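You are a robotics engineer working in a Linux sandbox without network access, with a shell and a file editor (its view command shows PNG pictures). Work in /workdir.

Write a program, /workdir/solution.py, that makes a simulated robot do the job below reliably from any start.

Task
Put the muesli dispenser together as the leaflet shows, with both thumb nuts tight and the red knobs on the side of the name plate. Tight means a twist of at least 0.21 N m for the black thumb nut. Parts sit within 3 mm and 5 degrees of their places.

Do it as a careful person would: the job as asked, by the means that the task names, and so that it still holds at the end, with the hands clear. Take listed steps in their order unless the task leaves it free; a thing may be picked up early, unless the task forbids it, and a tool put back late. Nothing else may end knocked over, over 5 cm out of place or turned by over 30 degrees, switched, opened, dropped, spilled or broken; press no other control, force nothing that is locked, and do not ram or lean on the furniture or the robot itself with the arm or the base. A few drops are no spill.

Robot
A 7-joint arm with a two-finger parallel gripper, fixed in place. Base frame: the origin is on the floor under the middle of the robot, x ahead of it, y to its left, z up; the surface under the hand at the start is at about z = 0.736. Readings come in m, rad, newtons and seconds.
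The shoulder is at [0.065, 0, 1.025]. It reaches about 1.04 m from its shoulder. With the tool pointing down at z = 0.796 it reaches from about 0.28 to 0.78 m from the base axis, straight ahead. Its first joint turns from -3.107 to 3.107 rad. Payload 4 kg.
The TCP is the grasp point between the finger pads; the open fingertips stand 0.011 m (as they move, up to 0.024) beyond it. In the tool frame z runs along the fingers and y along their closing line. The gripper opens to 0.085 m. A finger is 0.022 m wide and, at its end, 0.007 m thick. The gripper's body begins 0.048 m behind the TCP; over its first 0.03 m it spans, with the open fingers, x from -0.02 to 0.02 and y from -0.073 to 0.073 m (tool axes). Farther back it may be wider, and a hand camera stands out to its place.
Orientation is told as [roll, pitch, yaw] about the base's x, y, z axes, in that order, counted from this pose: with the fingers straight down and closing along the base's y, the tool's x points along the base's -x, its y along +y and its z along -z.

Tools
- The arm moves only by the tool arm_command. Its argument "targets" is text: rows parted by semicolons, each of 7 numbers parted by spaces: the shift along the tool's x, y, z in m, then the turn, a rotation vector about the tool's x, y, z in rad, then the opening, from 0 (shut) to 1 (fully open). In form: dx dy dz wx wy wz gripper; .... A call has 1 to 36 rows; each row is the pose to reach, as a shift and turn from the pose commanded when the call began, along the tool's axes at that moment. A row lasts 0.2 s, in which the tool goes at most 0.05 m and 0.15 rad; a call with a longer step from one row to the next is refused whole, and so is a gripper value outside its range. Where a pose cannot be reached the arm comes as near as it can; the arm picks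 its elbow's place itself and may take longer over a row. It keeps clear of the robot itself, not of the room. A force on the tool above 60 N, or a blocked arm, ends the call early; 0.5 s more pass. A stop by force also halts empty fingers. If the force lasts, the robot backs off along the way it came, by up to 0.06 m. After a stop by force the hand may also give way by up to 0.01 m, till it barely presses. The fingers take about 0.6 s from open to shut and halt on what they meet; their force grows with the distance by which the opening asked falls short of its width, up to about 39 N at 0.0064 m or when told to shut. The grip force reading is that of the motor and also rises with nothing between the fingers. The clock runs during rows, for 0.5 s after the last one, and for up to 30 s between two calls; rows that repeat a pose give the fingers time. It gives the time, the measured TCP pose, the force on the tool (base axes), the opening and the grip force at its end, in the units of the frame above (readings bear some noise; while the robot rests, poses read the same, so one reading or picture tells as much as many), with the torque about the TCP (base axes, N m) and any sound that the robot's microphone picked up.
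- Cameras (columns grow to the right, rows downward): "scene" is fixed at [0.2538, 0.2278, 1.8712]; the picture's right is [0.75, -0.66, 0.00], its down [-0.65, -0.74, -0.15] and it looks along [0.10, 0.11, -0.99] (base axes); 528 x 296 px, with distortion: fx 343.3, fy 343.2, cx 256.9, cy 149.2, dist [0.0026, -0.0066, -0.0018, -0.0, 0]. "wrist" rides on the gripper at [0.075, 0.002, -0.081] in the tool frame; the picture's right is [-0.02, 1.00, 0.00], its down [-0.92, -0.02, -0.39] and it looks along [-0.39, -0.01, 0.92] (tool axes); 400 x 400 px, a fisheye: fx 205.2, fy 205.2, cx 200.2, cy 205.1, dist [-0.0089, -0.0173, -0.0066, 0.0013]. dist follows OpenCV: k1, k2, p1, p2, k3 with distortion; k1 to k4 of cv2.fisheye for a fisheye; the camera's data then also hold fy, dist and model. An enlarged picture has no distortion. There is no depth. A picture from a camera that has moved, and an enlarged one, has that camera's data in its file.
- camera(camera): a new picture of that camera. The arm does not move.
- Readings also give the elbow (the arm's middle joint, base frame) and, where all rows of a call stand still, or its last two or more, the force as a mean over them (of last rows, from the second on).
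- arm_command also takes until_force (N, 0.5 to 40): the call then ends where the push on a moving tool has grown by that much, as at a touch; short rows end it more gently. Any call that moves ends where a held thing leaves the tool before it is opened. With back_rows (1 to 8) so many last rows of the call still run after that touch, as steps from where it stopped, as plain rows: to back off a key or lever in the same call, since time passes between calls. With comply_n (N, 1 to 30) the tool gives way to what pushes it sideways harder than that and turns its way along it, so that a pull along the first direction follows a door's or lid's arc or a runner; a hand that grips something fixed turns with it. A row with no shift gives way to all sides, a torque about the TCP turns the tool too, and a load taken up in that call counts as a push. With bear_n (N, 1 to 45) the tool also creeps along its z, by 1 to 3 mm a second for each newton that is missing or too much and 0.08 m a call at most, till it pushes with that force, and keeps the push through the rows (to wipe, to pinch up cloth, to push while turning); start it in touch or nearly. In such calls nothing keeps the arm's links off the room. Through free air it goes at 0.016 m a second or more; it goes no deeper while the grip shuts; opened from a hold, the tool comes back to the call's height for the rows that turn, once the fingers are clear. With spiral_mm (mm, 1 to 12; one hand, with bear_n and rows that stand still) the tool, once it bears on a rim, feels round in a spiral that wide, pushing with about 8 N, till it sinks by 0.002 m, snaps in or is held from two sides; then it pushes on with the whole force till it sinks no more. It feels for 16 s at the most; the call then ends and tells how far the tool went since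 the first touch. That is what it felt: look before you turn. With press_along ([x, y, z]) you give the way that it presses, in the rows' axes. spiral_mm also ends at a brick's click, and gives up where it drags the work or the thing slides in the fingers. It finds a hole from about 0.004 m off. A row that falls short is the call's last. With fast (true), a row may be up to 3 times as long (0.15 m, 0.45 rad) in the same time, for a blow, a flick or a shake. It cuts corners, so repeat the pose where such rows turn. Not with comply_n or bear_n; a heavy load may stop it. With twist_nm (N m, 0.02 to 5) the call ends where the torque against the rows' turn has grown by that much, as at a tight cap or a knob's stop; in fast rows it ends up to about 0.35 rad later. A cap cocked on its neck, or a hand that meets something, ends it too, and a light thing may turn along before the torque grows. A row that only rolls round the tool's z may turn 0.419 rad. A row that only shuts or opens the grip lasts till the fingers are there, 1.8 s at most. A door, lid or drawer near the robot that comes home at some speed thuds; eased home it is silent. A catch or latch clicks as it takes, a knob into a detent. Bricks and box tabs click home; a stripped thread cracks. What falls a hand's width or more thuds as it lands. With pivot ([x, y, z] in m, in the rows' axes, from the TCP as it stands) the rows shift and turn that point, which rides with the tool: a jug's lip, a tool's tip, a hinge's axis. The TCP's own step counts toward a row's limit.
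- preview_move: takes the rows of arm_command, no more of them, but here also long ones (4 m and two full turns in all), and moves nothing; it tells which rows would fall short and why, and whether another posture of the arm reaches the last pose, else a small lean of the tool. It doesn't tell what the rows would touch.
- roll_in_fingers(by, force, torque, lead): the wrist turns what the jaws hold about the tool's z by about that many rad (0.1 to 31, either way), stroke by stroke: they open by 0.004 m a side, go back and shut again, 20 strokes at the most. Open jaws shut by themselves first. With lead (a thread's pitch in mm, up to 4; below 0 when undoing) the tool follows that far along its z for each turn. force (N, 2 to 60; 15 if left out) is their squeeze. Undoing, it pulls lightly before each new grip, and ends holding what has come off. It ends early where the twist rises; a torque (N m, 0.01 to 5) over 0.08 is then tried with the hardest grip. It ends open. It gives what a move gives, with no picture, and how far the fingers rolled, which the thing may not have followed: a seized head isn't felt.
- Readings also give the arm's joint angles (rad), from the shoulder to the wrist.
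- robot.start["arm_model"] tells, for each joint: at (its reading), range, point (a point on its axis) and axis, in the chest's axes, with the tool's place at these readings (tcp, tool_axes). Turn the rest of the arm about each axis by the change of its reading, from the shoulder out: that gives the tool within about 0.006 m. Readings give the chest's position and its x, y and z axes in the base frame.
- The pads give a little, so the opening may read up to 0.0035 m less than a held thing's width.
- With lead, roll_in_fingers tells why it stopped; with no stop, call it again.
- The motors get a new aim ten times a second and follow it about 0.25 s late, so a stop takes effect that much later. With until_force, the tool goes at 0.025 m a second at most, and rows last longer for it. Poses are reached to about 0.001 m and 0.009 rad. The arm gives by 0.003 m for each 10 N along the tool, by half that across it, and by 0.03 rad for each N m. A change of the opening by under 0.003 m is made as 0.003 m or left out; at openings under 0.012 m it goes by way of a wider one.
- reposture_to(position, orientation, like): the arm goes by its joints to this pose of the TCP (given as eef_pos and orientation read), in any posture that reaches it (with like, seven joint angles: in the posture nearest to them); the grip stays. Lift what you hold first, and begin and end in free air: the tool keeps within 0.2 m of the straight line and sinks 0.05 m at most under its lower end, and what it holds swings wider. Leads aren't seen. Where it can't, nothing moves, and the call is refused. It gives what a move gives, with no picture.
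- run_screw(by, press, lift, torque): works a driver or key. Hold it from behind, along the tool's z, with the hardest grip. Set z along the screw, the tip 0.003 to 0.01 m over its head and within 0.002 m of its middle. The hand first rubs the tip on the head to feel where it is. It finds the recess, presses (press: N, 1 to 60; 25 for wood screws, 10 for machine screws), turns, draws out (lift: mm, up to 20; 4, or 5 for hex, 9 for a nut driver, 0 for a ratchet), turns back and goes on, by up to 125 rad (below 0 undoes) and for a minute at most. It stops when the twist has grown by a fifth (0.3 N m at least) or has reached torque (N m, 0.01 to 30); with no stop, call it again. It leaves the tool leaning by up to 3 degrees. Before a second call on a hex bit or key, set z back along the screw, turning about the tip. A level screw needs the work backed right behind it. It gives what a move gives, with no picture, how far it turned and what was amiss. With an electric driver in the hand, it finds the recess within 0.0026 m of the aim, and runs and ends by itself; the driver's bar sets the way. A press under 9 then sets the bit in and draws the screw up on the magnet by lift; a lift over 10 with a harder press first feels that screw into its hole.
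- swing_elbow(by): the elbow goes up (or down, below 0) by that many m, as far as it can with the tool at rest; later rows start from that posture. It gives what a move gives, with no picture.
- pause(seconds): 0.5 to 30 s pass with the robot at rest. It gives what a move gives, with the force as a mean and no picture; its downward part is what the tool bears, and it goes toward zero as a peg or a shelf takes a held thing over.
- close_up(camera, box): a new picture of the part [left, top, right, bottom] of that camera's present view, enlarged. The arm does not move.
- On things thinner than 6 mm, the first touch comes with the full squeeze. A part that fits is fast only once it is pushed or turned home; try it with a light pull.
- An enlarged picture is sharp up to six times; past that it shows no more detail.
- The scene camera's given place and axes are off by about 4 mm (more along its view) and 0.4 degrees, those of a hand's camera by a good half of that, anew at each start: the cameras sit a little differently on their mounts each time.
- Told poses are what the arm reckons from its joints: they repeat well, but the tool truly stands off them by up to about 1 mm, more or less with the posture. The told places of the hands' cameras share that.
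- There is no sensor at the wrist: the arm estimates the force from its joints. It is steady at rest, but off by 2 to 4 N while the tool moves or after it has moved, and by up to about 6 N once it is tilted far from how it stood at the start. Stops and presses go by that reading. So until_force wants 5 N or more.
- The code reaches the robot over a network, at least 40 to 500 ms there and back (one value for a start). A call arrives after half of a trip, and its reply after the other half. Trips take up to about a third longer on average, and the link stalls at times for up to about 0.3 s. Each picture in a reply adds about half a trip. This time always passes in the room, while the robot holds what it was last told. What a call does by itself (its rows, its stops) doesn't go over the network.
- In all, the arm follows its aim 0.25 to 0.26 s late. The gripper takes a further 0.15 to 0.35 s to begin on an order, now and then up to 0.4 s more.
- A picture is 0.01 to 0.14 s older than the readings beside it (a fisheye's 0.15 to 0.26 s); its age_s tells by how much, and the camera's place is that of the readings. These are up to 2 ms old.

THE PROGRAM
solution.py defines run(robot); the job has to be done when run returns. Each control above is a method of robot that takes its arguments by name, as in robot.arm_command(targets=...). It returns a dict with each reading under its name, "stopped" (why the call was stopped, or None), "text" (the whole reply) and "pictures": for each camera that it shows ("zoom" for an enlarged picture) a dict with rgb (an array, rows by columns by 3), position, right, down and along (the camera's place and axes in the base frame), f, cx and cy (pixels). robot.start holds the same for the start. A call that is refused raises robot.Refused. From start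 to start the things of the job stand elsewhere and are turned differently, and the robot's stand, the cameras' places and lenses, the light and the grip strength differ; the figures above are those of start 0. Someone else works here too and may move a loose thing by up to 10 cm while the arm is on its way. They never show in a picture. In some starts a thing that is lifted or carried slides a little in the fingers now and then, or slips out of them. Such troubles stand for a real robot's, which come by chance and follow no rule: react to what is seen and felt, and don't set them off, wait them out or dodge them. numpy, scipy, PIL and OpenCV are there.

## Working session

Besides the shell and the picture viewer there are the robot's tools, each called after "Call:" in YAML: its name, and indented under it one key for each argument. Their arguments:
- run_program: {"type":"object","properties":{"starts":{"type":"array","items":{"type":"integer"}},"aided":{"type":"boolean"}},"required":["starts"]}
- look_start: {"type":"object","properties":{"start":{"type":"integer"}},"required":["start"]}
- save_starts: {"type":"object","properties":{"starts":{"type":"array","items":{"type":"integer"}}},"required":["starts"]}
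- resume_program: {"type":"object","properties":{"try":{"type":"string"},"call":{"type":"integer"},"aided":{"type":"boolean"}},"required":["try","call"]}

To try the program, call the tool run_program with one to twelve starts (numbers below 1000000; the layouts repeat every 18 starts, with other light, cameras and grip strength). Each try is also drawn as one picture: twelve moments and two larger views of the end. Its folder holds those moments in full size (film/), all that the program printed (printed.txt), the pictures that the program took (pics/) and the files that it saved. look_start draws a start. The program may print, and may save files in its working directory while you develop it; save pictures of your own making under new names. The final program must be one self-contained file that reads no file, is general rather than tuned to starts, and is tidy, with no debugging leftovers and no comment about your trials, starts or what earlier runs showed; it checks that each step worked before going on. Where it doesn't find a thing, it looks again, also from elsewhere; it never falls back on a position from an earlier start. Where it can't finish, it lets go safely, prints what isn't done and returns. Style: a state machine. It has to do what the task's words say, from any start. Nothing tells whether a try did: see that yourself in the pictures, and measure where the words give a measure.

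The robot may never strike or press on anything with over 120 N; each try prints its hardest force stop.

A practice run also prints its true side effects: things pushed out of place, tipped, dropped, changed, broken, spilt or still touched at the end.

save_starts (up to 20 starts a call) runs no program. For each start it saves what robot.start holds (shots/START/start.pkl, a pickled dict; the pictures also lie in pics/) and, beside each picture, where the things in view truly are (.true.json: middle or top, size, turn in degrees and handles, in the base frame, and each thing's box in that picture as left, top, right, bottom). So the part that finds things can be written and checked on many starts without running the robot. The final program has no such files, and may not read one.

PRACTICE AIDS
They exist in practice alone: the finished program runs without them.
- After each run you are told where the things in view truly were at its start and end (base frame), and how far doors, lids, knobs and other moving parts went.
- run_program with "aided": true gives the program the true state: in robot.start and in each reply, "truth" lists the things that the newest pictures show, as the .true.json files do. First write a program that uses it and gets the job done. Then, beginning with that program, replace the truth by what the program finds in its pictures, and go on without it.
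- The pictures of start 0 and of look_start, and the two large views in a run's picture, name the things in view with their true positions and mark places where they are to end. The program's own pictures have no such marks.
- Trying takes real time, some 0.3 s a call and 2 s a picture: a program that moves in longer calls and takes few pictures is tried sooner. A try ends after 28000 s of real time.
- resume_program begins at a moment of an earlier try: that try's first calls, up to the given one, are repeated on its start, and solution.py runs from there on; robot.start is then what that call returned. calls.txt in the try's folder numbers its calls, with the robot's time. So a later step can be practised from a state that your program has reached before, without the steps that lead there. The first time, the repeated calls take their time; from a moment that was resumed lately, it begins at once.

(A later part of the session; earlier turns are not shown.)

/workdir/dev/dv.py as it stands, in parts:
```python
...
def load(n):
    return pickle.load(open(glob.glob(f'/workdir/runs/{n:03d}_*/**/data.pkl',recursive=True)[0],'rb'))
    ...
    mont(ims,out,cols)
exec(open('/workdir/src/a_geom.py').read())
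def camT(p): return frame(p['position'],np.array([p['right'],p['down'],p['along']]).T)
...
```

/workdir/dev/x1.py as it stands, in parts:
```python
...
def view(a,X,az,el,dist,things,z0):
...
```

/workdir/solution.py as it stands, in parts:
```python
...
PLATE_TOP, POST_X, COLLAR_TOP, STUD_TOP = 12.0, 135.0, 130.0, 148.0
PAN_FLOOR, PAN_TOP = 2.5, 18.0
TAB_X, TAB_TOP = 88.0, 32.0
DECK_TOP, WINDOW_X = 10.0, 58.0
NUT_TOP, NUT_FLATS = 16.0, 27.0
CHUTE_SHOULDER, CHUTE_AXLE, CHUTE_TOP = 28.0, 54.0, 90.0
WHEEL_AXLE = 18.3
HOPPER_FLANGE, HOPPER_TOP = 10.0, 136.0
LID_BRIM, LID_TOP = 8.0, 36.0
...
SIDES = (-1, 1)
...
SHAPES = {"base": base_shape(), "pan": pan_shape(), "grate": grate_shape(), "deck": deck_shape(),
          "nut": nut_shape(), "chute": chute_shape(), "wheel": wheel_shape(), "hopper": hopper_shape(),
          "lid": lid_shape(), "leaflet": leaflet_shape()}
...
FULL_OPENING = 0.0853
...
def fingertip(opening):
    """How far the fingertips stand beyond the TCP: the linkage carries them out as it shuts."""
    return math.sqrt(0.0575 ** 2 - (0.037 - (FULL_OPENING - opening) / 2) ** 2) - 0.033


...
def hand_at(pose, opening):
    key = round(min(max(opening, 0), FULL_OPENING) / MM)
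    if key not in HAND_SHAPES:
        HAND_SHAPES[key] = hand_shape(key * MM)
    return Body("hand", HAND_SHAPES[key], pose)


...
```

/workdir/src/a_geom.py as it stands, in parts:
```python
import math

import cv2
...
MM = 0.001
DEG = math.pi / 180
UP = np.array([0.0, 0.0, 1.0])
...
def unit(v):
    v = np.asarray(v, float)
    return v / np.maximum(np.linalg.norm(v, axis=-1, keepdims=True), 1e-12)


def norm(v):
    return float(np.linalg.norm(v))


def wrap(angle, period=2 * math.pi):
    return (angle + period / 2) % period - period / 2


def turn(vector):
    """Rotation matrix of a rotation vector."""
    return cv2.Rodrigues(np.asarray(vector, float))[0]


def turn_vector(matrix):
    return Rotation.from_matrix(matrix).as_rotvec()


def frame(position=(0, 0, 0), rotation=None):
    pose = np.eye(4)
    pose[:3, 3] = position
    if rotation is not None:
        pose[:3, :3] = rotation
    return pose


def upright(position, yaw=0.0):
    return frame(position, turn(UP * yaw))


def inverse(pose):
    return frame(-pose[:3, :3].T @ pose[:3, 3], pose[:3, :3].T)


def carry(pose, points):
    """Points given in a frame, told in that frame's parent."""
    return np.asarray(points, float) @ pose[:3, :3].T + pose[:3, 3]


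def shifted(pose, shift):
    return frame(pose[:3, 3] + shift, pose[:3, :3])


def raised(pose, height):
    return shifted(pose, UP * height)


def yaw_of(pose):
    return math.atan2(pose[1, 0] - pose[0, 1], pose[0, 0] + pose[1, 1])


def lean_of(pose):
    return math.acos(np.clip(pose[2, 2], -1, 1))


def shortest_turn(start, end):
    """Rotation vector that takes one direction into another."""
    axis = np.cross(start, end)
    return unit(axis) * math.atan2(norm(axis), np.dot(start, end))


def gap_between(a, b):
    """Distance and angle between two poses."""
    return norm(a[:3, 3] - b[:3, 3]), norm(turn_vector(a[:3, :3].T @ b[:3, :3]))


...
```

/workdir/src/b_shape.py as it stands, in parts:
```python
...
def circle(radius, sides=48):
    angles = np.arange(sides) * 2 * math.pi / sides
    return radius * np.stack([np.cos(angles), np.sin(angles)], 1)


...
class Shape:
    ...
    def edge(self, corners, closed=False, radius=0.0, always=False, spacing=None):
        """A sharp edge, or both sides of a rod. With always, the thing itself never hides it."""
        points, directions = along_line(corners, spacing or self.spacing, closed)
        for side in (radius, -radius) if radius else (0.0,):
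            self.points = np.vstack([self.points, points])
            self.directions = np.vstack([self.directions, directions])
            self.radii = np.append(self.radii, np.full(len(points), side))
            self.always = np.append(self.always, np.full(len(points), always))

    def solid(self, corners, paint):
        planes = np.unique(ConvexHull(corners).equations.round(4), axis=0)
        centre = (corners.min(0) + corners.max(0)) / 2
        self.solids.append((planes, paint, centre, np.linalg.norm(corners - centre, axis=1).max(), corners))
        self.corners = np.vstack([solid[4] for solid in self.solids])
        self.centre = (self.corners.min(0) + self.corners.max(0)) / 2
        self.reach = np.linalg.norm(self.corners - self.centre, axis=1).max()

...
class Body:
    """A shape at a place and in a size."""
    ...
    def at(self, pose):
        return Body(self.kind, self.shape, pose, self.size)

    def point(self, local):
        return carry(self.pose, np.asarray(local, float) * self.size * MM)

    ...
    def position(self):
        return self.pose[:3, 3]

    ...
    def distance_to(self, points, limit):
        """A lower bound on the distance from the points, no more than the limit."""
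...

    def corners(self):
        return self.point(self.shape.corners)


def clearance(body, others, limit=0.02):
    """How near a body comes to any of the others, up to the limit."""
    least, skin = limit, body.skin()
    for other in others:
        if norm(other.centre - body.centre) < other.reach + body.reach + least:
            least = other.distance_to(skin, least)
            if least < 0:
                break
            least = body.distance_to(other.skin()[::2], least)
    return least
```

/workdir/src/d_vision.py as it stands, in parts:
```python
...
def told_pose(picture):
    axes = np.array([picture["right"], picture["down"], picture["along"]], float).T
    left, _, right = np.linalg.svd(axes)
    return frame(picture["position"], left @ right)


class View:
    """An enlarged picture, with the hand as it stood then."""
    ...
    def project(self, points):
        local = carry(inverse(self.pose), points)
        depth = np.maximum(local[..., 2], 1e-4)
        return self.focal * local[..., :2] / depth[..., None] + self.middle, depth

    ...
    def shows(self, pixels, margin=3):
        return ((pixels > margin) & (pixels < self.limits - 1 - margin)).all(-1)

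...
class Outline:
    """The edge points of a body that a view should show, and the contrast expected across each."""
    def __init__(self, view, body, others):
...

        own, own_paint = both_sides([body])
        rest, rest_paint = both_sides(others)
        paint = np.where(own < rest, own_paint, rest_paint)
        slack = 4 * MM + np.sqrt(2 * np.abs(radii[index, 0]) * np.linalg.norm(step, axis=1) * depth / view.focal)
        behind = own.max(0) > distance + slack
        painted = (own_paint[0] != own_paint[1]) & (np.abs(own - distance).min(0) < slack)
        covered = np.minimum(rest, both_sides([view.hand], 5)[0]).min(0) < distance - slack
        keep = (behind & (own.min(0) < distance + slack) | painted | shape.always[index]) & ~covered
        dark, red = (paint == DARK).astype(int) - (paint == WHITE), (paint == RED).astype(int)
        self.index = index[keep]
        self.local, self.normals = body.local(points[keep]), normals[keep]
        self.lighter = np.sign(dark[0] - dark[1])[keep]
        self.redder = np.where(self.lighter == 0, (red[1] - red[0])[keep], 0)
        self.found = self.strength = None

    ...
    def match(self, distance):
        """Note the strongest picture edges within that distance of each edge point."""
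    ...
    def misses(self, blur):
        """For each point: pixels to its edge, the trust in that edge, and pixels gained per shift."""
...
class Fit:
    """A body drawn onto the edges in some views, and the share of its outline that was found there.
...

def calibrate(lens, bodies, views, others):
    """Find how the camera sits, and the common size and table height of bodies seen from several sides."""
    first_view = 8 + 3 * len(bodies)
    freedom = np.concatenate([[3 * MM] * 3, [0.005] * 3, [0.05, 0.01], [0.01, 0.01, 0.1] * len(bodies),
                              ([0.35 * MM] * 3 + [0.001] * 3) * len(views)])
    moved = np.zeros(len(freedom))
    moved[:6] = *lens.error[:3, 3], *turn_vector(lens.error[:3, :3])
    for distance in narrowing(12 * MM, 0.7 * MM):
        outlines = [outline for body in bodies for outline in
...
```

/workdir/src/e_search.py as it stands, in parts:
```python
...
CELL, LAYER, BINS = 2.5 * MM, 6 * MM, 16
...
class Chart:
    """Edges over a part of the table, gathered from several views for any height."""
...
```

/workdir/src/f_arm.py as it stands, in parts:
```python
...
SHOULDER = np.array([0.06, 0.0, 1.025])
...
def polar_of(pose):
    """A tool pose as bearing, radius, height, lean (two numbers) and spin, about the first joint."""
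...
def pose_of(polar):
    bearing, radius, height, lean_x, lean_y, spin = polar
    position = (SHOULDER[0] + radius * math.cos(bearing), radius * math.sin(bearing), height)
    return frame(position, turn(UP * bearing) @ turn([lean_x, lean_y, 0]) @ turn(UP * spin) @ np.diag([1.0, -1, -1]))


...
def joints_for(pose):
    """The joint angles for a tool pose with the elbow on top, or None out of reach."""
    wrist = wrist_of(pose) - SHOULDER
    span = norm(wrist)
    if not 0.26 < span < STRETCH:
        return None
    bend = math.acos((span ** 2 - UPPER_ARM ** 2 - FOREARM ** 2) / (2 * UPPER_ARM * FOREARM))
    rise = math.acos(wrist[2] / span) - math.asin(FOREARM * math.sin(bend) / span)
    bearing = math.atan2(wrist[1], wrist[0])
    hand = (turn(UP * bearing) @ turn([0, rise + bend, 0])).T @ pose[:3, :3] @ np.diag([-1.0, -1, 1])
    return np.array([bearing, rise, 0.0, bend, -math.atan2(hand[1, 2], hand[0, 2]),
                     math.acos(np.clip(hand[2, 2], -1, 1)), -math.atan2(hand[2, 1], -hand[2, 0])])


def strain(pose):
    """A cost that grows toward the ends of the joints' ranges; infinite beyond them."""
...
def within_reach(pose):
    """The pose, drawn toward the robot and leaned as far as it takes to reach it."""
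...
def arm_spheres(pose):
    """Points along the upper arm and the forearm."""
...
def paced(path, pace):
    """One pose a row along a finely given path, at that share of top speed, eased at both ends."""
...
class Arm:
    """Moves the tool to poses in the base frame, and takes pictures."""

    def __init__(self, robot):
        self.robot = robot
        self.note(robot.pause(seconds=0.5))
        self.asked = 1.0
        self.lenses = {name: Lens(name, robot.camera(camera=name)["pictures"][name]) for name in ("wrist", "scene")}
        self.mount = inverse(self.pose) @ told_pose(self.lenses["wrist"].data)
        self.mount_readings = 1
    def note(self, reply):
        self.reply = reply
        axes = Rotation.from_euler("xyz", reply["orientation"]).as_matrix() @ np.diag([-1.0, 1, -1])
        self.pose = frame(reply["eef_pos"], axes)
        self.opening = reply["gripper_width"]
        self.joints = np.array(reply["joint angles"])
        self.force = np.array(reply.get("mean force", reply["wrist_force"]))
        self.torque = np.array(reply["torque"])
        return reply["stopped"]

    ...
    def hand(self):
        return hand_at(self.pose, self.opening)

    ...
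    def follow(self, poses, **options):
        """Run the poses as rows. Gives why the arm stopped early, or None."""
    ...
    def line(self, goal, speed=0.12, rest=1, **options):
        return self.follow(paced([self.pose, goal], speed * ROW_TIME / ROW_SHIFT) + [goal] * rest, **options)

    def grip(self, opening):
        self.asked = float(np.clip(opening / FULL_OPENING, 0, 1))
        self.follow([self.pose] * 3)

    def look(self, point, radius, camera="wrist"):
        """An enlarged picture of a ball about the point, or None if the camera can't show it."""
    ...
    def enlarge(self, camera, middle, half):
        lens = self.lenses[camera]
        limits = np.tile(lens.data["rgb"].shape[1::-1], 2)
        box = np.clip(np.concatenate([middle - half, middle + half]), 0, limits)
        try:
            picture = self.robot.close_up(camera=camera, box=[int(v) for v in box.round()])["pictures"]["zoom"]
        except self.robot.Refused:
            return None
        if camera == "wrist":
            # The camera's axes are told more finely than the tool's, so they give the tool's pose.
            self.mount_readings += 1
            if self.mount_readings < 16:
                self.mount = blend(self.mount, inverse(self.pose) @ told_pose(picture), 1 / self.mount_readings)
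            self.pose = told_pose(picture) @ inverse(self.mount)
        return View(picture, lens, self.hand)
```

View /workdir/tmp/m.png

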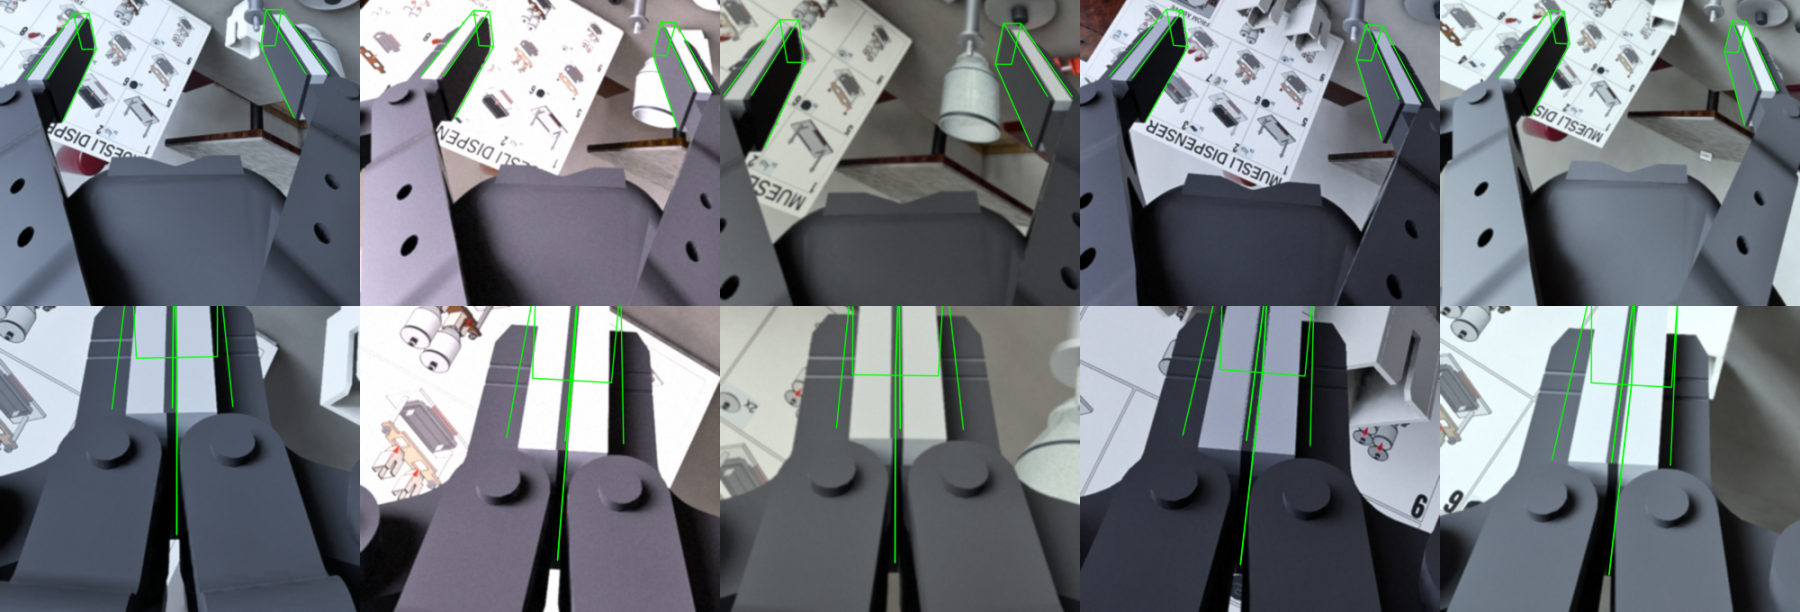

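```bash
cd /workdir && python3 - <<'EOF'
p='src/b_shape.py'; s=open(p).read()
s=s.replace('''    def corners(self):
        return self.point(self.shape.corners)
''','''    def corners(self):
        return self.point(self.shape.corners)

    def joined(self, other):
        """One body made of this one and another that sits on it."""
        shape, added = copy.deepcopy(self.shape), other.shape
        for _, paint, _, _, corners in added.solids:
            shape.solid(self.local(other.point(corners)), paint)
        shape.points = np.vstack([shape.points, self.local(other.skin())])
        shape.directions = np.vstack([shape.directions, added.directions @ other.pose[:3, :3].T @ self.pose[:3, :3]])
        shape.radii, shape.always = np.append(shape.radii, added.radii), np.append(shape.always, added.always)
        return Body(self.kind, shape, self.pose, self.size)
''')
open(p,'w').write(s)
p='src/a_geom.py'; s=open(p).read()
s=s.replace('import math\n','import copy\nimport math\nfrom dataclasses import dataclass\n',1)
open(p,'w').write(s)
p='src/d_vision.py'; s=open(p).read()
s=s.replace('''        keep = (behind & (own.min(0) < distance + slack) | painted | shape.always[index]) & ~covered
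''','''        drawn = shape.always[index] & (own.min(0) > distance - slack)
        keep = (behind & (own.min(0) < distance + slack) | painted | drawn) & ~covered
''')
open(p,'w').write(s)
p='src/b_shape.py'; s=open(p).read()
s=s.replace("With always, the thing itself never hides it.","With always, it shows also where it is no outline.")
open(p,'w').write(s)
EOF
cat > src/c_parts2.py <<'EOF'


# ------------------------------------------------- how the parts are handled

X, Y, DOWN = np.array([1.0, 0, 0]), np.array([0, 1.0, 0]), -UP


@dataclass
class Site:
    """A place on a part for the fingers, in mm. They may go on past the point by the room."""
    point: tuple
    closing: np.ndarray
    width: float
    room: float
    leans: tuple
    cost: float = 0.0
    approach: tuple = (0, 0, -1)
    far_side_cost: float = 0.0


@dataclass
class Kind:
    """How a part is held and looked at; it looks the same after each of `copies` turns about the axis."""
    copies: int
    sights: tuple
    sites: tuple = ()
    axis: tuple = (0, 0, 1)

    def likenesses(self):
        return [frame(rotation=turn(np.array(self.axis) * 2 * math.pi * k / self.copies)) for k in range(self.copies)]


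def leans(most, step=10):
    return tuple(range(-most, most + 1, step))


KINDS = {
    "base": Kind(1, ((0, 0, 30, 150),)),
    "leaflet": Kind(1, ()),
    "pan": Kind(2, ((0, 0, 0, 130), (90, 0, 0, 75), (-90, 0, 0, 75)), (
        Site((0, 53.6, 14), Y, 2.4, 4.5, leans(10)),
        Site((0, 53.6, 12), Y, 2.4, 7.5, leans(40), 0.5),
        Site((108.5, 0, 12), X, 2.4, 7.5, leans(40), 1.0))),
    "grate": Kind(2, ((0, 0, 0, 130), (85, 0, 5, 70), (-85, 0, 5, 70)), (
        Site((TAB_X, 0, 24), X, 3, 10.5, leans(50, 5)),)),
    "deck": Kind(2, ((0, 0, 0, 120), (POST_X - 5, 0, -10, 40), (5 - POST_X, 0, -10, 40)), (
        Site((0, 0, 6), X, 68.4, 4, leans(20)),
        Site((0, 0, 6), Y, 75.6, 4, leans(20), 0.6))),
    "nut": Kind(12, ((0, 0, 0, 80), (0, 0, 0, 28)), (
        Site((0, 0, 10), turn(UP * 15 * DEG) @ X, NUT_FLATS, 6.5, leans(40, 5)),)),
    "chute": Kind(2, ((0, 0, 20, 110), (0, 0, 50, 60)), (
        Site((0, 0, 78), X, 58, 12, leans(60)),
        Site((0, 0, 78), Y, 58, 12, leans(60), 0.2))),
    "wheel": Kind(2, ((0, 0, -30, 110), (0, -10, -10, 55)), (
        Site((0, -55.5, 3), X, 8, 12, leans(50), far_side_cost=0.4),
        Site((0, 0, 13), Y, 44, 7.5, leans(40), 1.0)), axis=(0, 1, 0)),
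    "hopper": Kind(24, ((0, 0, 0, 130), (0, 0, 105, 75)), (
        Site((0, 48.5, 123), Y, 3, 13, leans(30)),
        Site((0, 48.5, 128), Y, 3, 10, leans(50, 5), 0.3))),
    "lid": Kind(24, ((0, 0, -40, 130), (0, 0, 5, 62)), (
        Site((0, 0, 27), Y, 23.8, 9, leans(50, 5)),)),
}


@dataclass
class Step:
    """A part goes to the seat (mm) on a support. It enters that far above, with that much play."""
    name: str
    kind: str
    support: str
    seat: tuple
    entry: float
    play: float


def leaflet_steps():
    pair = (("left", -1), ("right", 1))
    steps = [Step("pan", "pan", "base", (0, 0, PLATE_TOP), 8, 0.8),
             Step("grate", "grate", "pan", (0, 0, PAN_FLOOR), PAN_TOP - PAN_FLOOR, 0.8),
             Step("deck", "deck", "base", (0, 0, COLLAR_TOP), STUD_TOP - COLLAR_TOP, 0.5)]
    steps += [Step(f"{side} nut", "nut", "base", (x * POST_X, 0, COLLAR_TOP + DECK_TOP),
                   STUD_TOP - COLLAR_TOP - DECK_TOP, 0.5) for side, x in pair]
    steps += [Step(f"{side} chute", "chute", "deck", (x * WINDOW_X, 0, DECK_TOP - CHUTE_SHOULDER),
                   CHUTE_SHOULDER, 0.6) for side, x in pair]
    steps += [Step(f"{side} wheel", "wheel", f"{side} chute", (0, 0, CHUTE_AXLE),
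                   CHUTE_TOP - CHUTE_AXLE + WHEEL_AXLE, 0.6) for side, _ in pair]
    steps += [Step(f"{side} hopper", "hopper", f"{side} chute", (0, 0, CHUTE_TOP - HOPPER_FLANGE),
                   HOPPER_FLANGE, 0.6) for side, _ in pair]
    steps += [Step(f"{side} lid", "lid", f"{side} hopper", (0, 0, HOPPER_TOP - LID_BRIM),
                   LID_BRIM, 0.8) for side, _ in pair]
    return steps
EOF
cat >> src/e_search.py <<'EOF'


ON_TABLE = (5 * MM, 5 * MM, 0.3 * MM, 0, 0, 0.1, 0)
SEEN = 0.55


def resting(body, rotation=None):
    """The body turned like that, standing on the origin."""
    body = body.at(frame(rotation=rotation))
    return body.at(raised(body.pose, -body.corners()[:, 2].min()))


def nearest_views(views, body, count):
    skin = body.skin()[::5]
    views = [view for view in views if view.shows(view.project(skin)[0]).mean() > 0.25]
    return sorted(views, key=lambda view: norm((view.pose[:3, 3] - body.centre)[:2]))[:count]


def yaws_for(body):
    """Turns about the vertical that are worth telling apart."""
    kind = KINDS[body.kind]
    copies = kind.copies if abs(body.pose[2, :3] @ kind.axis) > 0.99 else 1
    if copies > 4:
        return [0.0]
    return np.arange(0, 2 * math.pi / copies, 2 * CELL / np.linalg.norm(body.corners()[:, :2], axis=1).max())


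def best_fits(places, views, others, freedom=ON_TABLE):
    """The likely places of a body tried against the views: the fits that hold, best first."""
    ranked = []
    for score, body in places:
        chosen = nearest_views(views, body, 3 if body.reach < 0.16 else 6)
        fit = Fit(body, chosen, others, frame(body.position), freedom, 8 * MM if freedom[6] else 5 * MM, 2 * MM)
        if fit.share > SEEN and score > 0.25:
            ranked.append((score + fit.share, fit))
    return [fit for _, fit in sorted(ranked, key=lambda pair: -pair[0])]
EOF
cat > src/g_plan.py <<'EOF'


# ------------------------------------------------------------------ planning

APPROACH = 0.06
CRUISE = 0.17


class Grip:
    """The tool's pose in a part's frame, with the width held and the opening before and after."""

    def __init__(self, site, lean, side, size):
        scale, lean = size * MM, lean * DEG
        along, closing = turn(site.closing * lean) @ site.approach, side * site.closing
        depth = (site.room * scale - 0.011 * abs(math.sin(lean))) / math.cos(lean)
        self.width = site.width * scale
        self.gape = min(self.width + 0.018, FULL_OPENING)
        self.pinch = frame((0, 0, fingertip(self.width) - depth))
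        axes = np.column_stack([np.cross(closing, along), closing, along])
        self.pose = frame(np.array(site.point) * scale, axes) @ inverse(self.pinch)
        self.cost = site.cost + abs(lean) + (site.far_side_cost if side < 0 else 0)


def grips_for(kind, size):
    grips = [Grip(site, lean, side, size) for site in KINDS[kind].sites for lean in site.leans for side in SIDES]
    return sorted(grips, key=lambda grip: grip.cost)


def way_out(tool):
    """The direction in which the open fingers leave what they held: as near to straight up as they can."""
    return unit(UP - tool[2, 1] * tool[:3, 1] - 0.01 * tool[:3, 2])


class Room:
    """What stands on the table, and which poses and ways are free for the arm."""

    def __init__(self, table):
        self.table = table
        self.stand = self.leaflet = None
        self.loose = []
        self.known_top = None

    def bodies(self, but=None):
        return [body for body in (self.stand, self.leaflet, *self.loose) if body is not None and body is not but]

    def free_space(self, tool, opening, obstacles, load=None, limit=0.02):
        """How near the arm, and a load given in the tool's frame, come to the obstacles."""
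        least = limit
        for body in [hand_at(tool, opening)] + ([load.at(tool @ load.pose)] if load else []):
            if body.corners()[:, 2].min() < self.table + 0.5 * MM:
                return 0.0
            least = clearance(body, obstacles, least)
        spheres = arm_spheres(tool)
        return min([least] + [body.distance_to(spheres, least + 0.055) - 0.055 for body in obstacles])

    def stance(self, grip, part, rise, obstacles, bound=math.inf):
        """The cheapest of a part's like poses for this grip, with the way in from above: (cost, pose)."""
        options = []
        for likeness in KINDS[part.kind].likenesses():
            tool = part.pose @ likeness @ grip.pose
            if tool[2, 2] < -0.3:
                slant = abs(tool[2, 1]) + 0.03 * abs(polar_of(tool)[5])
                options.append((max(strain(tool), strain(raised(tool, rise))) + slant, part.pose @ likeness))
        best = (bound, None)
        for cost, pose in sorted(options, key=lambda option: option[0]):
            if cost >= best[0]:
                break
            tool, space = pose @ grip.pose, 0.012
            for height in np.linspace(0, rise, 4):
                if space > 1 * MM:
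                    space = self.free_space(shifted(tool, way_out(tool) * height), grip.gape, obstacles, limit=space)
            cost += 50 * (0.012 - space)
            if space > 1 * MM and cost < best[0]:
                best = (cost, pose)
        return best if best[1] is not None else (math.inf, None)

    def transfer(self, part, goal, rise, grips, bound=math.inf):
        """The best of the grips to take a part to a goal pose: (cost, grip, pose taken, pose left), or None."""
        obstacles, best = self.bodies(but=part), None
        for grip in grips:
            take, taken = self.stance(grip, part, APPROACH, obstacles, bound - grip.cost)
            if taken is not None:
                leave, left = self.stance(grip, part.at(goal), rise, obstacles, bound - grip.cost - take)
                if left is not None:
                    bound = grip.cost + take + leave
                    best = (bound, grip, taken, left)
        return best

    def route(self, start, goal, opening, load):
        """Legs of poses that lead up, across and down to the goal, or None."""
        obstacles = self.bodies()
        first, last = polar_of(start), polar_of(goal)

        def leg(a, b):
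            count = 2 + int(max(np.abs(b - a) * (35, 50, 50, 12, 12, 8)))
            return [within_reach(pose_of(polar)) for polar in np.linspace(a, b, count)]

        def space_on(poses, limit):
            for pose in poses:
                limit = self.free_space(pose, opening, obstacles, load, limit) if limit > 0 else limit
            return limit

        def lowest(pose):
            bodies = [hand_at(pose, opening)] + ([load.at(pose @ load.pose)] if load else [])
            return min(body.corners()[:, 2].min() for body in bodies)

        direct = leg(first, last)
        if gap_between(start, goal)[0] < 0.05 or min(map(lowest, direct)) > self.table + CRUISE:
            if space_on(direct, 0.025) >= 0.0249:
                return [direct]
        floor = self.table + CRUISE + max(pose[2, 3] - lowest(pose) for pose in direct)
        best = (2 * MM, None)
        for height in floor + np.arange(0, 0.36, 0.04):
            for drawn_in in (0, 0.1):
                over = [np.array([*end[:2], max(end[2], height), *end[3:]]) for end in (first, last)]
                inner = [end - (0, min(drawn_in, max(end[1] - 0.36, 0)), 0, 0, 0, 0) for end in over]
                corners = [first, over[0], *inner, over[1], last]
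                legs = [leg(a, b) for a, b in zip(corners, corners[1:])]
                space = space_on(legs[1] + legs[2] + legs[3], 0.024) / 3
                if space > best[0]:
                    space = space_on(legs[0][1:] + legs[4][:-1], space)
                if space > best[0] + 0.5 * MM:
                    best = (space, legs)
                if space > 0.007:
                    return legs
        return best[1]
EOF
cat > src/h_job.py <<'EOF'


# ------------------------------------------------------------------- the job

TABLE_ABOUT = 0.74
HOVER = 0.03
IN_HAND = (4 * MM, 0.6 * MM, 4 * MM, 3 * DEG, 8 * DEG, 2 * DEG, 0)
STANDING = (3 * MM, 3 * MM, 0.7 * MM, 0, 0, 0.03, 0)
LOOSE = (4 * MM, 4 * MM, 4 * MM, 0.1, 0.1, 0.1, 0)


class Trouble(Exception):
    """A step did not go as planned."""


class Job:
    """A state machine: each state is a method that gives the next state, or None at the end."""

    def __init__(self, robot):
        self.arm = Arm(robot)
        self.room = Room(TABLE_ABOUT)
        self.steps = leaflet_steps()
        self.built = {"base": np.eye(4)}
        self.part = self.grip = self.load = None
        self.views = []

    def run(self):
        state = self.unfold
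        while state:
            try:
                state = self.enter(state)
            except Trouble as trouble:
                print("trouble", self.step.name, trouble)
                return

    def enter(self, state):
        return state()

    # ---- helpers

    @property
    def step(self):
        return self.steps[0]

    @property
    def scale(self):
        return self.room.stand.size * MM

    def seat(self):
        """Where the part of the present step belongs."""
        return self.room.stand.pose @ self.built[self.step.support] @ frame(np.array(self.step.seat) * self.scale)

    def travel(self, goal):
        arm = self.arm
        legs = self.room.route(arm.pose, goal, arm.opening, self.load)
        if legs is None:
            raise Trouble("there is no free way")
        rows = [pose for leg in legs if max(gap_between(leg[0], leg[-1])) > 1e-4 for pose in paced(leg, 1.0)]
        self.expect(arm.follow(rows + [goal] * 2), goal)

    def expect(self, stopped, goal):
        distance, angle = gap_between(self.arm.pose, goal)
        if stopped or distance > 5 * MM or angle > 2 * DEG:
            raise Trouble(stopped or "the arm fell short")

    def views_of(self, body):
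        views = [self.arm.look(body.point(sight[:3]), sight[3] * body.size * MM) for sight in KINDS[body.kind].sights]
        return [view for view in views if view]

    def middle_bearing(self):
        """The scene camera looks at the middle of the work."""
        eye = told_pose(self.arm.lenses["scene"].data)
        spot = eye[:3, 3] + eye[:3, 2] * (self.room.table - eye[2, 3]) / eye[2, 2] - SHOULDER
        return math.atan2(spot[1], spot[0])

    def lookout(self, bearing, radius):
        return within_reach(pose_of([bearing, radius, self.room.table + 0.39, 0, -15 * DEG, 0]))

    def look_down(self, outward):
        spot = (self.arm.pose @ self.arm.eye)[:3, 3] * (1, 1, 0) + UP * self.room.table
        return self.arm.look(spot + unit((spot - SHOULDER) * (1, 1, 0)) * outward, 0.23)

    def missing(self):
        kinds = [step.kind for step in self.steps]
        for body in self.room.loose:
            kinds.remove(body.kind)
        return kinds

    def nearest_likeness(self, kind, pose, target):
        """Of the poses in which a part looks the same, the one nearest to the target."""
        if KINDS[kind].copies > 12:
            return pose @ upright((0, 0, 0), yaw_of(inverse(pose) @ target))
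        return min((pose @ like for like in KINDS[kind].likenesses()), key=lambda p: gap_between(p, target)[1])

    def fit_stand(self, views, others):
        stand = self.room.stand
        fit = Fit(stand, views, self.room.bodies(but=stand) + others, stand.pose, STANDING, 4 * MM, 0.8 * MM)
        if fit.share < 0.4:
            raise Trouble("the base is not where it was")
        self.room.stand = fit.body

    def fit_load(self, views):
        tool = self.arm.pose
        held = self.load.at(tool @ self.load.pose)
        fit = Fit(held, views, self.room.bodies(), tool @ self.grip.pinch, IN_HAND, 5 * MM, 0.7 * MM)
        if fit.share < 0.4:
            raise Trouble("the part is not in the fingers")
        self.load = fit.body.at(inverse(tool) @ fit.body.pose)
        return fit.body

    # ---- states

    def unfold(self):
        arm = self.arm
        high = within_reach(raised(arm.pose, max(self.room.table + 0.39 - arm.pose[2, 3], 0)))
        arm.line(high, speed=0.2)
        if arm.joints[1] < 0 or abs(arm.joints[2]) > 0.6:
            arm.reposture(self.lookout(self.middle_bearing(), 0.45))
        return self.survey

    def survey(self):
        middle = self.middle_bearing()
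        for radius, bearings, outwards in ((0.6, (55, 33, 11, -11, -33, -55), (0.04, 0.26)),
                                           (0.33, (-51, -17, 17, 51), (0.04,))):
            for bearing in bearings:
                self.travel(self.lookout(middle + bearing * DEG, radius))
                self.views += filter(None, map(self.look_down, outwards))
        return self.find_base

    def chart(self):
        middle = np.mean([view.pose[:3, 3] for view in self.views], 0)
        return Chart(self.views, self.room.table, middle, 0.64)

    def find_base(self):
        room, chart = self.room, self.chart()
        base = Body("base", SHAPES["base"], frame(), 0.96)
        fits = best_fits(chart.places(base, yaws_for(base), 3, []), self.views, [], (*ON_TABLE[:2], 0.01, 0, 0, 0.1, 0.04))
        if not fits:
            raise Trouble("the base is not in sight")
        room.stand = fits[0].body
        facing = self.middle_bearing() - math.pi / 2 + np.arange(-45, 45, 1.2) * DEG
        places = [place for size in np.arange(0.83, 1.04, 0.025) for place in
                  chart.places(Body("leaflet", SHAPES["leaflet"], frame(), size), facing, 1, [])]
        fits = best_fits(sorted(places, key=lambda place: -place[0])[:3], self.views, [room.stand], (*ON_TABLE[:6], 0.02))
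        room.leaflet = fits[0].body if fits else None
        return self.calibrate

    def calibrate(self):
        room, views = self.room, []
        bearing, radius = polar_of(frame(room.stand.position, turn(X * math.pi)))[:2]
        for spin, height, lean, inward in ((2.4, 0.27, 0, 0), (1.3, 0.22, 0.3, 0.1), (0, 0.36, 0.1, 0),
                                           (-1.3, 0.22, 0, 0.03), (-2.4, 0.26, 0.4, 0.1)):
            pose = within_reach(pose_of([bearing, min(radius - inward, 0.58), room.table + height, 0, -lean, spin]))
            while room.free_space(pose, self.arm.opening, room.bodies(), limit=0.04) < 0.03:
                pose = within_reach(raised(pose, 0.02))
            self.travel(pose)
            views += self.views_of(room.stand)
        calibrate(self.arm.lenses["wrist"], [room.stand], views + nearest_views(self.views, room.stand, 4), [])
        room.table = room.stand.position[2]
        if room.leaflet:
            fits = best_fits([(1, room.leaflet.at(raised(room.leaflet.pose, room.table - room.leaflet.position[2])))],
                             self.views, [room.stand], (*ON_TABLE[:6], 0.02))
            room.leaflet = fits[0].body if fits else room.leaflet
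        self.grips = {kind: grips_for(kind, room.stand.size) for kind in KINDS}
        return self.find_parts

    def find_parts(self):
        room, chart = self.room, self.chart()
        for kind in ("deck", "pan", "grate", "hopper", "lid", "chute", "wheel", "nut"):
            if kind in self.missing():
                body = resting(Body(kind, SHAPES[kind], frame(), room.stand.size))
                for fit in best_fits(chart.places(body, yaws_for(body), 5, room.bodies()), self.views, room.bodies()):
                    apart = all(norm(fit.body.centre - other.centre) > 0.03 for other in room.loose)
                    if kind in self.missing() and apart and clearance(fit.body, room.bodies()) > -2 * MM:
                        room.loose.append(fit.body)
        if self.missing():
            print("missing", self.missing())
        return self.choose

    def plan(self, part):
        rise = self.step.entry * self.scale + HOVER
        return self.room.transfer(part, self.seat(), rise, self.grips[part.kind])

    def choose(self):
        if not self.steps:
            return None
        plans = [(self.plan(part), part) for part in self.room.loose if part.kind == self.step.kind]
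        plans = [plan for plan in plans if plan[0]]
        if not plans:
            raise Trouble("no grip")
        (_, self.grip, taken, left), self.part = min(plans, key=lambda plan: plan[0][0])
        self.part.pose, self.turned = taken, inverse(self.seat()) @ left
        return self.approach

    def approach(self):
        room, tool = self.room, self.part.pose @ self.grip.pose
        self.arm.asked = 1.0 if False else self.arm.asked
        self.travel(shifted(tool, way_out(tool) * APPROACH))
        self.arm.grip(self.grip.gape)
        views, others = self.views_of(self.part), room.bodies(but=self.part)
        turns = {"chute": (0, 90), "nut": (0, 10, -10)}.get(self.part.kind, (0,))
        fits = [Fit(self.part.at(self.part.seat((0, 0, 0), angle * DEG)), views, others, frame(self.part.position),
                    ON_TABLE, 4 * MM, 0.8 * MM) for angle in turns]
        fit = max(fits, key=lambda fit: fit.share)
        if fit.share < SEEN:
            raise Trouble("the part is not where it was")
        distance, angle = gap_between(fit.body.pose, self.part.pose)
        self.part.pose = fit.body.pose
        return self.choose if angle > 20 * DEG else self.grasp

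    def grasp(self):
        arm, tool = self.arm, self.part.pose @ self.grip.pose
        near = shifted(tool, way_out(tool) * 0.03)
        self.expect(arm.line(near, rest=0), near)
        self.expect(arm.line(tool, speed=0.025, until_force=10), tool)
        arm.grip(0)
        self.room.loose.remove(self.part)
        self.load = self.part.at(inverse(arm.pose) @ self.part.pose)
        if abs(arm.opening - self.grip.width) > 5 * MM:
            raise Trouble("the fingers missed")
        return self.lift

    def lift(self):
        arm, high = self.arm, raised(self.arm.pose, APPROACH)
        self.expect(arm.line(high, speed=0.08), high)
        self.fit_load(self.views_of(self.load.at(arm.pose @ self.load.pose)))
        return self.bring

    def tool_for(self, height):
        """The tool's pose that has the load this far above its seat."""
        return raised(self.seat(), height) @ self.turned @ inverse(self.load.pose)

    def bring(self):
        self.travel(self.tool_for(self.step.entry * self.scale + HOVER))
        return self.align

    def measure(self):
        """The load's pose against its seat."""
        held = self.load.at(self.arm.pose @ self.load.pose)
        views = self.views_of(held)
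        held = self.fit_load(views)
        self.fit_stand(views, [held])
        return inverse(self.seat() @ self.turned) @ held.pose

    def align(self):
        arm, entry = self.arm, self.step.entry * self.scale + 3 * MM
        for attempt in range(5):
            off = self.measure()
            foot = self.load.shape.corners * self.scale * (1, 1, 0)
            miss = np.linalg.norm((carry(off, foot) - foot)[:, :2], axis=1).max()
            low = off[2, 3] < entry + 4 * MM
            if low and miss < (self.step.play + 0.1 * attempt) * MM:
                return self.insert
            rows = paced([arm.pose, self.tool_for(entry + 0.01)], 0.3) if low else [arm.pose]
            goal = self.tool_for(entry)
            self.expect(arm.follow(rows + paced([rows[-1], self.tool_for(entry + 0.008), goal], 0.2) + [goal]), goal)
        raise Trouble("the part does not line up")

    def insert(self):
        arm = self.arm
        if self.step.kind == "nut":
            return self.thread
        stopped = arm.line(self.tool_for(3 * MM), speed=0.015, rest=0, until_force=8)
        stopped = stopped or arm.line(self.tool_for(-0.7 * MM), speed=0.006, until_force=8)
        off = self.measure()
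        if off[2, 3] > 2.5 * MM:
            raise Trouble("the part does not go home")
        return self.release

    def thread(self):
        arm = self.arm
        arm.line(self.tool_for(self.step.entry * self.scale - 3 * MM), speed=0.005, until_force=6)
        self.measure()
        for _ in range(3):
            arm.note(arm.robot.roll_in_fingers(by=25, force=20, torque=0.35, lead=1.25))
            print(arm.reply["text"][:400])
            if arm.reply["stopped"]:
                break
        self.load = self.load.at(inverse(arm.pose) @ self.seat())
        return self.release

    def release(self):
        arm = self.arm
        self.part, self.load = self.load.at(arm.pose @ self.load.pose), None
        self.room.loose.append(self.part)
        arm.grip(self.grip.gape)
        away = within_reach(shifted(arm.pose, way_out(arm.pose) * 0.045))
        self.expect(arm.line(away, speed=0.06), away)
        return self.check

    def check(self):
        room, views = self.room, self.views_of(self.part)
        self.fit_stand(views, [])
        fit = Fit(self.part, views, room.bodies(but=self.part), self.part.pose, LOOSE, 4 * MM, 0.8 * MM)
        seat = self.seat()
        self.part.pose = self.nearest_likeness(self.step.kind, fit.body.pose, seat)
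        distance, angle = gap_between(self.part.pose, seat)
        if self.step.kind in ("nut", "wheel"):
            axis = KINDS[self.step.kind].axis
            angle = norm(shortest_turn(self.part.pose[:3, :3] @ axis, seat[:3, :3] @ axis))
        if fit.share < 0.4 or distance > 2.5 * MM or angle > 4 * DEG:
            raise Trouble("the part is not in its place")
        room.loose.remove(self.part)
        local = inverse(room.stand.pose) @ self.part.pose
        self.built[self.step.name] = upright((*local[:2, 3], (inverse(room.stand.pose) @ seat)[2, 3]), yaw_of(local))
        room.stand = room.stand.joined(self.part)
        self.steps.pop(0)
        return self.choose


def run(robot):
    Job(robot).run()
EOF
python3 - <<'EOF'
p='/workdir/src/f_arm.py'; s=open(p).read()
s=s.replace('''    def grip(self, opening):''','''    def reposture(self, goal):
        """Go to the pose by the joints, ending with the elbow on top."""
        angles = Rotation.from_matrix(goal[:3, :3] @ np.diag([-1.0, 1, -1])).as_euler("xyz")
        try:
            self.note(self.robot.reposture_to(position=goal[:3, 3].tolist(), orientation=angles.tolist(),
                                              like=joints_for(goal).tolist()))
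        except self.robot.Refused:
            return False
        return True

    def grip(self, opening):''')
open(p,'w').write(s.rstrip()+'\n')
EOF
cat > dev/hook.py <<'EOF'

# ================= development hooks (not part of the final program)
import pickle, time, traceback
np.set_printoptions(suppress=True, precision=2, linewidth=200)
_log = open('log.txt', 'w')
_S = dict(calls=0, truth={}, n=0, job=None, state='', rec=[])
def L(*a): print(*a, file=_log); _log.flush()
class _R:
    def __init__(s, r): s.r = r; s.Refused = r.Refused; s.start = r.start
    def __getattr__(s, k):
        f = getattr(s.r, k)
        def g(**kw):
            _S['calls'] += 1
            try: r = f(**kw)
            except s.r.Refused as e:
                L('   REFUSED', k, e); raise
            for t in r.get('truth') or []:
                _S['truth'].setdefault(t['name'].split()[-1], []).append((_S['calls'], t))
            if k == 'close_up': _S['pic'] = r['pictures']['zoom']
            if 'eef_pos' in r:
                opts = {a: b for a, b in kw.items() if a != 'targets'}
                extra = {a: b for a, b in r.items() if a not in ('time', 'eef_pos', 'orientation', 'wrist_force', 'mean force', 'torque', 'gripper_width', 'gripper_force', 'joint angles', 'elbow', 'stopped', 'text', 'pictures', 'truth', 'chest position', 'chest axes')}
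                head = r['text'].split('time:')[0].strip().replace('\n', ' ')
                L('   c%d t%.0f %s' % (_S['calls'], r['time'], k[:4]), opts or '', np.array(r['eef_pos']) * 1e3, 'F', np.array(r['wrist_force']).round(1), 'T', np.array(r['torque']), 'w%.1f' % (r['gripper_width'] * 1e3), 'q3 %.2f q7 %.2f' % (r['joint angles'][2], r['joint angles'][6]), 'STOP ' + str(r['stopped']) if r['stopped'] else '', extra or '', head if k[:4] == 'roll' or r['stopped'] else '')
            return r
        return g
def _overlay(v, b, others):
    im = np.ascontiguousarray(v.image[:, :, ::-1].astype('u1'))
    ol = Outline(v, b, others)
    if len(ol):
        ol.match(0.001); P, g, t, sp, _ = ol.misses(0.0004)
        for u, tt in zip(v.project(P)[0], t): cv2.circle(im, tuple(int(x) for x in u * 8), 6, (0, 200, 0) if tt > 0.12 else (255, 0, 255), -1, cv2.LINE_AA, 3)
    return im
def _true(b):
    c = [(n, t) for n, t in _S['truth'].get(b.kind, [])[-12:] if n >= _S['calls'] - 3]
    if not c: return ''
    mid = b.point(SHAPES[b.kind].centre)
    t = min(c, key=lambda e: norm(mid - e[1]['centre']))[1]
    return 'true %s tilt %s/%.1f yaw %.1f' % (((mid - t['centre']) * 1e3).round(1), t['tilt'], lean_of(b.pose) / DEG, wrap(yaw_of(b.pose) / DEG - t['yaw'], 360 / KINDS[b.kind].copies))
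_view_init = View.__init__
def _vi(s, picture, lens, hand):
    _view_init(s, picture, lens, hand); s.call = _S['calls']
    if lens.name != 'above':
        _S['pics'][s.call] = dict({k: v for k, v in picture.items() if k != 'rgb'}, png=cv2.imencode('.png', picture['rgb'])[1], tool=hand.pose, width=_S['job'].arm.opening, cam=lens.name)
View.__init__ = _vi; _S['pics'] = {}
_fit_init = Fit.__init__
def _fi(s, body, views, others, *a, **k):
    _fit_init(s, body, views, others, *a, **k)
    if _S['state'] in QUIET or not views: return
    d = inverse(body.pose) @ s.body.pose
    L('  fit%d %s %.2f/%d moved' % (_S['n'], body.kind, s.share, s.count), d[:3, 3] * 1e3, turn_vector(d[:3, :3]) / DEG, _true(s.body))
    cv2.imwrite('f%03d.jpg' % _S['n'], np.hstack([_overlay(v, s.body, others) for v in views[:3] if v.lens.name == 'wrist']), [1, 88]); _S['n'] += 1
Fit.__init__ = _fi
QUIET = ('find_base', 'find_parts', 'calibrate')
_measure = Job.measure
def _me(s):
    off = _measure(s); L('  OFF', off[:3, 3] * 1e3, turn_vector(off[:3, :3]) / DEG); return off
Job.measure = _me
def _b(b): return b and (b.kind, b.pose, b.size)
def _enter(s, state):
    _S['job'] = s; _S['state'] = state.__name__; r = s.room
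    L('== %s [%s] call %d cpu %.0f' % (state.__name__, s.steps[0].name if s.steps else '', _S['calls'], time.process_time()))
    _S['rec'].append(dict(state=state.__name__, call=_S['calls'], left=len(s.steps), table=r.table, stand=_b(r.stand), leaflet=_b(r.leaflet), loose=[_b(b) for b in r.loose], load=_b(s.load), built=dict(s.built), error=s.arm.lenses['wrist'].error, mount=s.arm.mount))
    if state.__name__ == 'approach': L('  grip cost %.2f w %.1f' % (s.grip.cost, s.grip.width * 1e3), polar_of(s.part.pose @ s.grip.pose))
    n = len(s.steps); name = s.steps and s.step.name; seat = s.steps and r.stand and inverse(r.stand.pose) @ s.seat()
    try: return state()
    except Trouble as e:
        L('!! TROUBLE', e); raise
    finally:
        if state.__name__ == 'check':
            off = inverse(r.stand.pose @ seat) @ s.part.pose; L('  CHECK', name, off[:3, 3] * 1e3, turn_vector(off[:3, :3]) / DEG)
Job.enter = _enter
_run = run
def run(robot):
    try: _run(_R(robot))
    except Exception: L(traceback.format_exc()); print(traceback.format_exc()[-400:])
    pickle.dump(dict(rec=_S['rec'], pics=_S['pics']), open('rec.pkl', 'wb'))
EOF
cat > mk.sh <<'EOF'
#!/bin/bash
cd /workdir; export LC_ALL=C
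cat src/*.py > solution.py
if [ "$1" != final ]; then cat dev/hook.py "$@" >> solution.py; fi
python3 -m py_compile solution.py && wc -l solution.py
EOF
chmod +x mk.sh; ./mk.sh; LC_ALL=C ls src
```

```text
1619 solution.py
a_geom.py
b_shape.py
c_parts.py
c_parts2.py
d_vision.py
e_search.py
f_arm.py
g_plan.py
h_job.py
```

Call:
run_program:
  starts: [0,5,2]
  aided: true

```text
start 0: the program ran to its end; ended at 147 s after 75 calls; force stops 0; side effects: none; picture: runs/008_start0/film.png
truly, at the start (base frame, m): muesli dispenser base middle [0.434, 0.416, 0.81], turned -33.0 degrees; crumb pan middle [0.097, 0.465, 0.745], turned -49.0 degrees; wire grate middle [0.521, 0.098, 0.752], turned -58.0 degrees; dispenser deck middle [0.334, 0.282, 0.741], turned 160.0 degrees; portion chute middle [0.324, 0.624, 0.781], turned -127.0 degrees; paddle wheel middle [0.055, 0.697, 0.754], turned -166.0 degrees; muesli hopper middle [0.216, 0.684, 0.804], turned -48.0 degrees; muesli hopper lid middle [0.201, 0.55, 0.754], turned -2.0 degrees; portion chute middle [0.683, 0.059, 0.781], turned -175.0 degrees; paddle wheel middle [0.56, 0.211, 0.754], turned -144.0 degrees; muesli hopper middle [0.8, 0.356, 0.804], turned 71.0 degrees; muesli hopper lid middle [0.727, 0.189, 0.754], turned 24.0 degrees; black thumb nut middle [0.154, 0.764, 0.744], turned 10.0 degrees; black thumb nut middle [0.446, 0.047, 0.744], turned -69.0 degrees
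truly, at the end (base frame, m): muesli dispenser base middle [0.434, 0.416, 0.81], turned -33.0 degrees; crumb pan middle [0.435, 0.417, 0.759], turned 147.0 degrees; wire grate middle [0.521, 0.098, 0.752], turned -58.0 degrees; dispenser deck middle [0.334, 0.282, 0.741], turned 160.0 degrees; portion chute middle [0.324, 0.624, 0.781], turned -127.0 degrees; paddle wheel middle [0.055, 0.697, 0.754], turned -166.0 degrees; muesli hopper middle [0.216, 0.684, 0.804], turned -48.0 degrees; muesli hopper lid middle [0.201, 0.55, 0.754], turned -2.0 degrees; portion chute middle [0.683, 0.059, 0.781], turned -175.0 degrees; paddle wheel middle [0.56, 0.211, 0.754], turned -144.0 degrees; muesli hopper middle [0.8, 0.356, 0.804], turned 71.0 degrees; muesli hopper lid middle [0.727, 0.189, 0.754], turned 24.0 degrees; black thumb nut middle [0.154, 0.764, 0.744], turned 10.0 degrees; black thumb nut middle [0.446, 0.047, 0.744], turned -69.0 degrees; muesli dispenser leaflet middle [0.627, 0.625, 0.871], turned -43.0 degrees
trouble pan the part is not in its place

start 5: the program ran to its end; ended at 145 s after 80 calls; force stops 0; side effects: none; picture: runs/008_start5/film.png
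truly, at the start (base frame, m): muesli dispenser base middle [0.512, 0.026, 0.809], turned -86.0 degrees; crumb pan middle [0.276, 0.331, 0.747], turned 105.0 degrees; wire grate middle [0.412, -0.406, 0.754], turned 95.0 degrees; dispenser deck middle [0.359, -0.002, 0.743], turned -79.0 degrees; portion chute middle [0.544, 0.361, 0.781], turned 154.0 degrees; paddle wheel middle [0.4, 0.402, 0.756], turned 168.0 degrees; muesli hopper middle [0.678, 0.421, 0.803], turned -132.0 degrees; muesli hopper lid middle [0.43, 0.265, 0.756], turned -78.0 degrees; portion chute middle [0.658, -0.053, 0.781], turned -176.0 degrees; paddle wheel middle [0.518, -0.382, 0.756], turned 0.0 degrees; muesli hopper middle [0.655, -0.364, 0.803], turned 16.0 degrees; muesli hopper lid middle [0.586, -0.227, 0.756], turned -71.0 degrees; black thumb nut middle [0.6, 0.182, 0.746], turned 9.0 degrees; black thumb nut middle [0.723, -0.223, 0.746], turned -176.0 degrees
truly, at the end (base frame, m): muesli dispenser base middle [0.512, 0.026, 0.809], turned -86.0 degrees; crumb pan middle [0.514, 0.027, 0.764], turned -85.0 degrees; wire grate middle [0.412, -0.406, 0.754], turned 95.0 degrees; dispenser deck middle [0.359, -0.002, 0.743], turned -79.0 degrees; portion chute middle [0.544, 0.361, 0.781], turned 154.0 degrees; paddle wheel middle [0.4, 0.402, 0.756], turned 168.0 degrees; muesli hopper middle [0.678, 0.421, 0.803], turned -132.0 degrees; muesli hopper lid middle [0.43, 0.265, 0.756], turned -78.0 degrees; portion chute middle [0.658, -0.053, 0.781], turned -176.0 degrees; paddle wheel middle [0.518, -0.382, 0.756], turned 0.0 degrees; muesli hopper middle [0.655, -0.364, 0.803], turned 16.0 degrees; muesli hopper lid middle [0.586, -0.227, 0.756], turned -71.0 degrees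; black thumb nut middle [0.723, -0.223, 0.746], turned -176.0 degrees; muesli dispenser leaflet middle [0.814, 0.078, 0.882], turned -79.0 degrees
trouble pan the part is not in its place

start 2: the program ran to its end; ended at 138 s after 66 calls; force stops 0; side effects: md pan is still touched; picture: runs/008_start2/film.png
truly, at the start (base frame, m): muesli dispenser base middle [0.57, 0.037, 0.813], turned -103.0 degrees; crumb pan middle [0.45, 0.321, 0.751], turned -105.0 degrees; wire grate middle [0.371, -0.254, 0.758], turned -86.0 degrees; dispenser deck middle [0.418, 0.037, 0.747], turned -95.0 degrees; portion chute middle [0.716, 0.033, 0.785], turned 5.0 degrees; paddle wheel middle [0.574, 0.387, 0.76], turned 5.0 degrees; muesli hopper middle [0.716, 0.23, 0.808], turned 161.0 degrees; muesli hopper lid middle [0.589, 0.253, 0.76], turned -108.0 degrees; portion chute middle [0.709, -0.137, 0.785], turned -140.0 degrees; paddle wheel middle [0.597, -0.507, 0.76], turned 113.0 degrees; muesli hopper middle [0.641, -0.252, 0.808], turned -115.0 degrees; muesli hopper lid middle [0.484, -0.258, 0.76], turned 11.0 degrees; black thumb nut middle [0.713, 0.399, 0.75], turned 121.0 degrees; black thumb nut middle [0.529, -0.377, 0.75], turned 56.0 degrees
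truly, at the end (base frame, m): muesli dispenser base middle [0.57, 0.037, 0.813], turned -103.0 degrees; crumb pan middle [0.573, 0.044, 0.771], turned -103.0 degrees; wire grate middle [0.371, -0.254, 0.758], turned -86.0 degrees; dispenser deck middle [0.418, 0.037, 0.747], turned -95.0 degrees; portion chute middle [0.716, 0.033, 0.785], turned 5.0 degrees; muesli hopper middle [0.716, 0.23, 0.808], turned 161.0 degrees; muesli hopper lid middle [0.589, 0.253, 0.76], turned -108.0 degrees; portion chute middle [0.709, -0.137, 0.785], turned -140.0 degrees; paddle wheel middle [0.597, -0.507, 0.76], turned 113.0 degrees; muesli hopper middle [0.641, -0.252, 0.808], turned -115.0 degrees; muesli hopper lid middle [0.484, -0.258, 0.76], turned 11.0 degrees; black thumb nut middle [0.529, -0.377, 0.75], turned 56.0 degrees; muesli dispenser leaflet middle [0.884, -0.043, 0.879], turned -98.0 degrees
missing ['nut', 'hopper']
trouble pan the part does not go home
```

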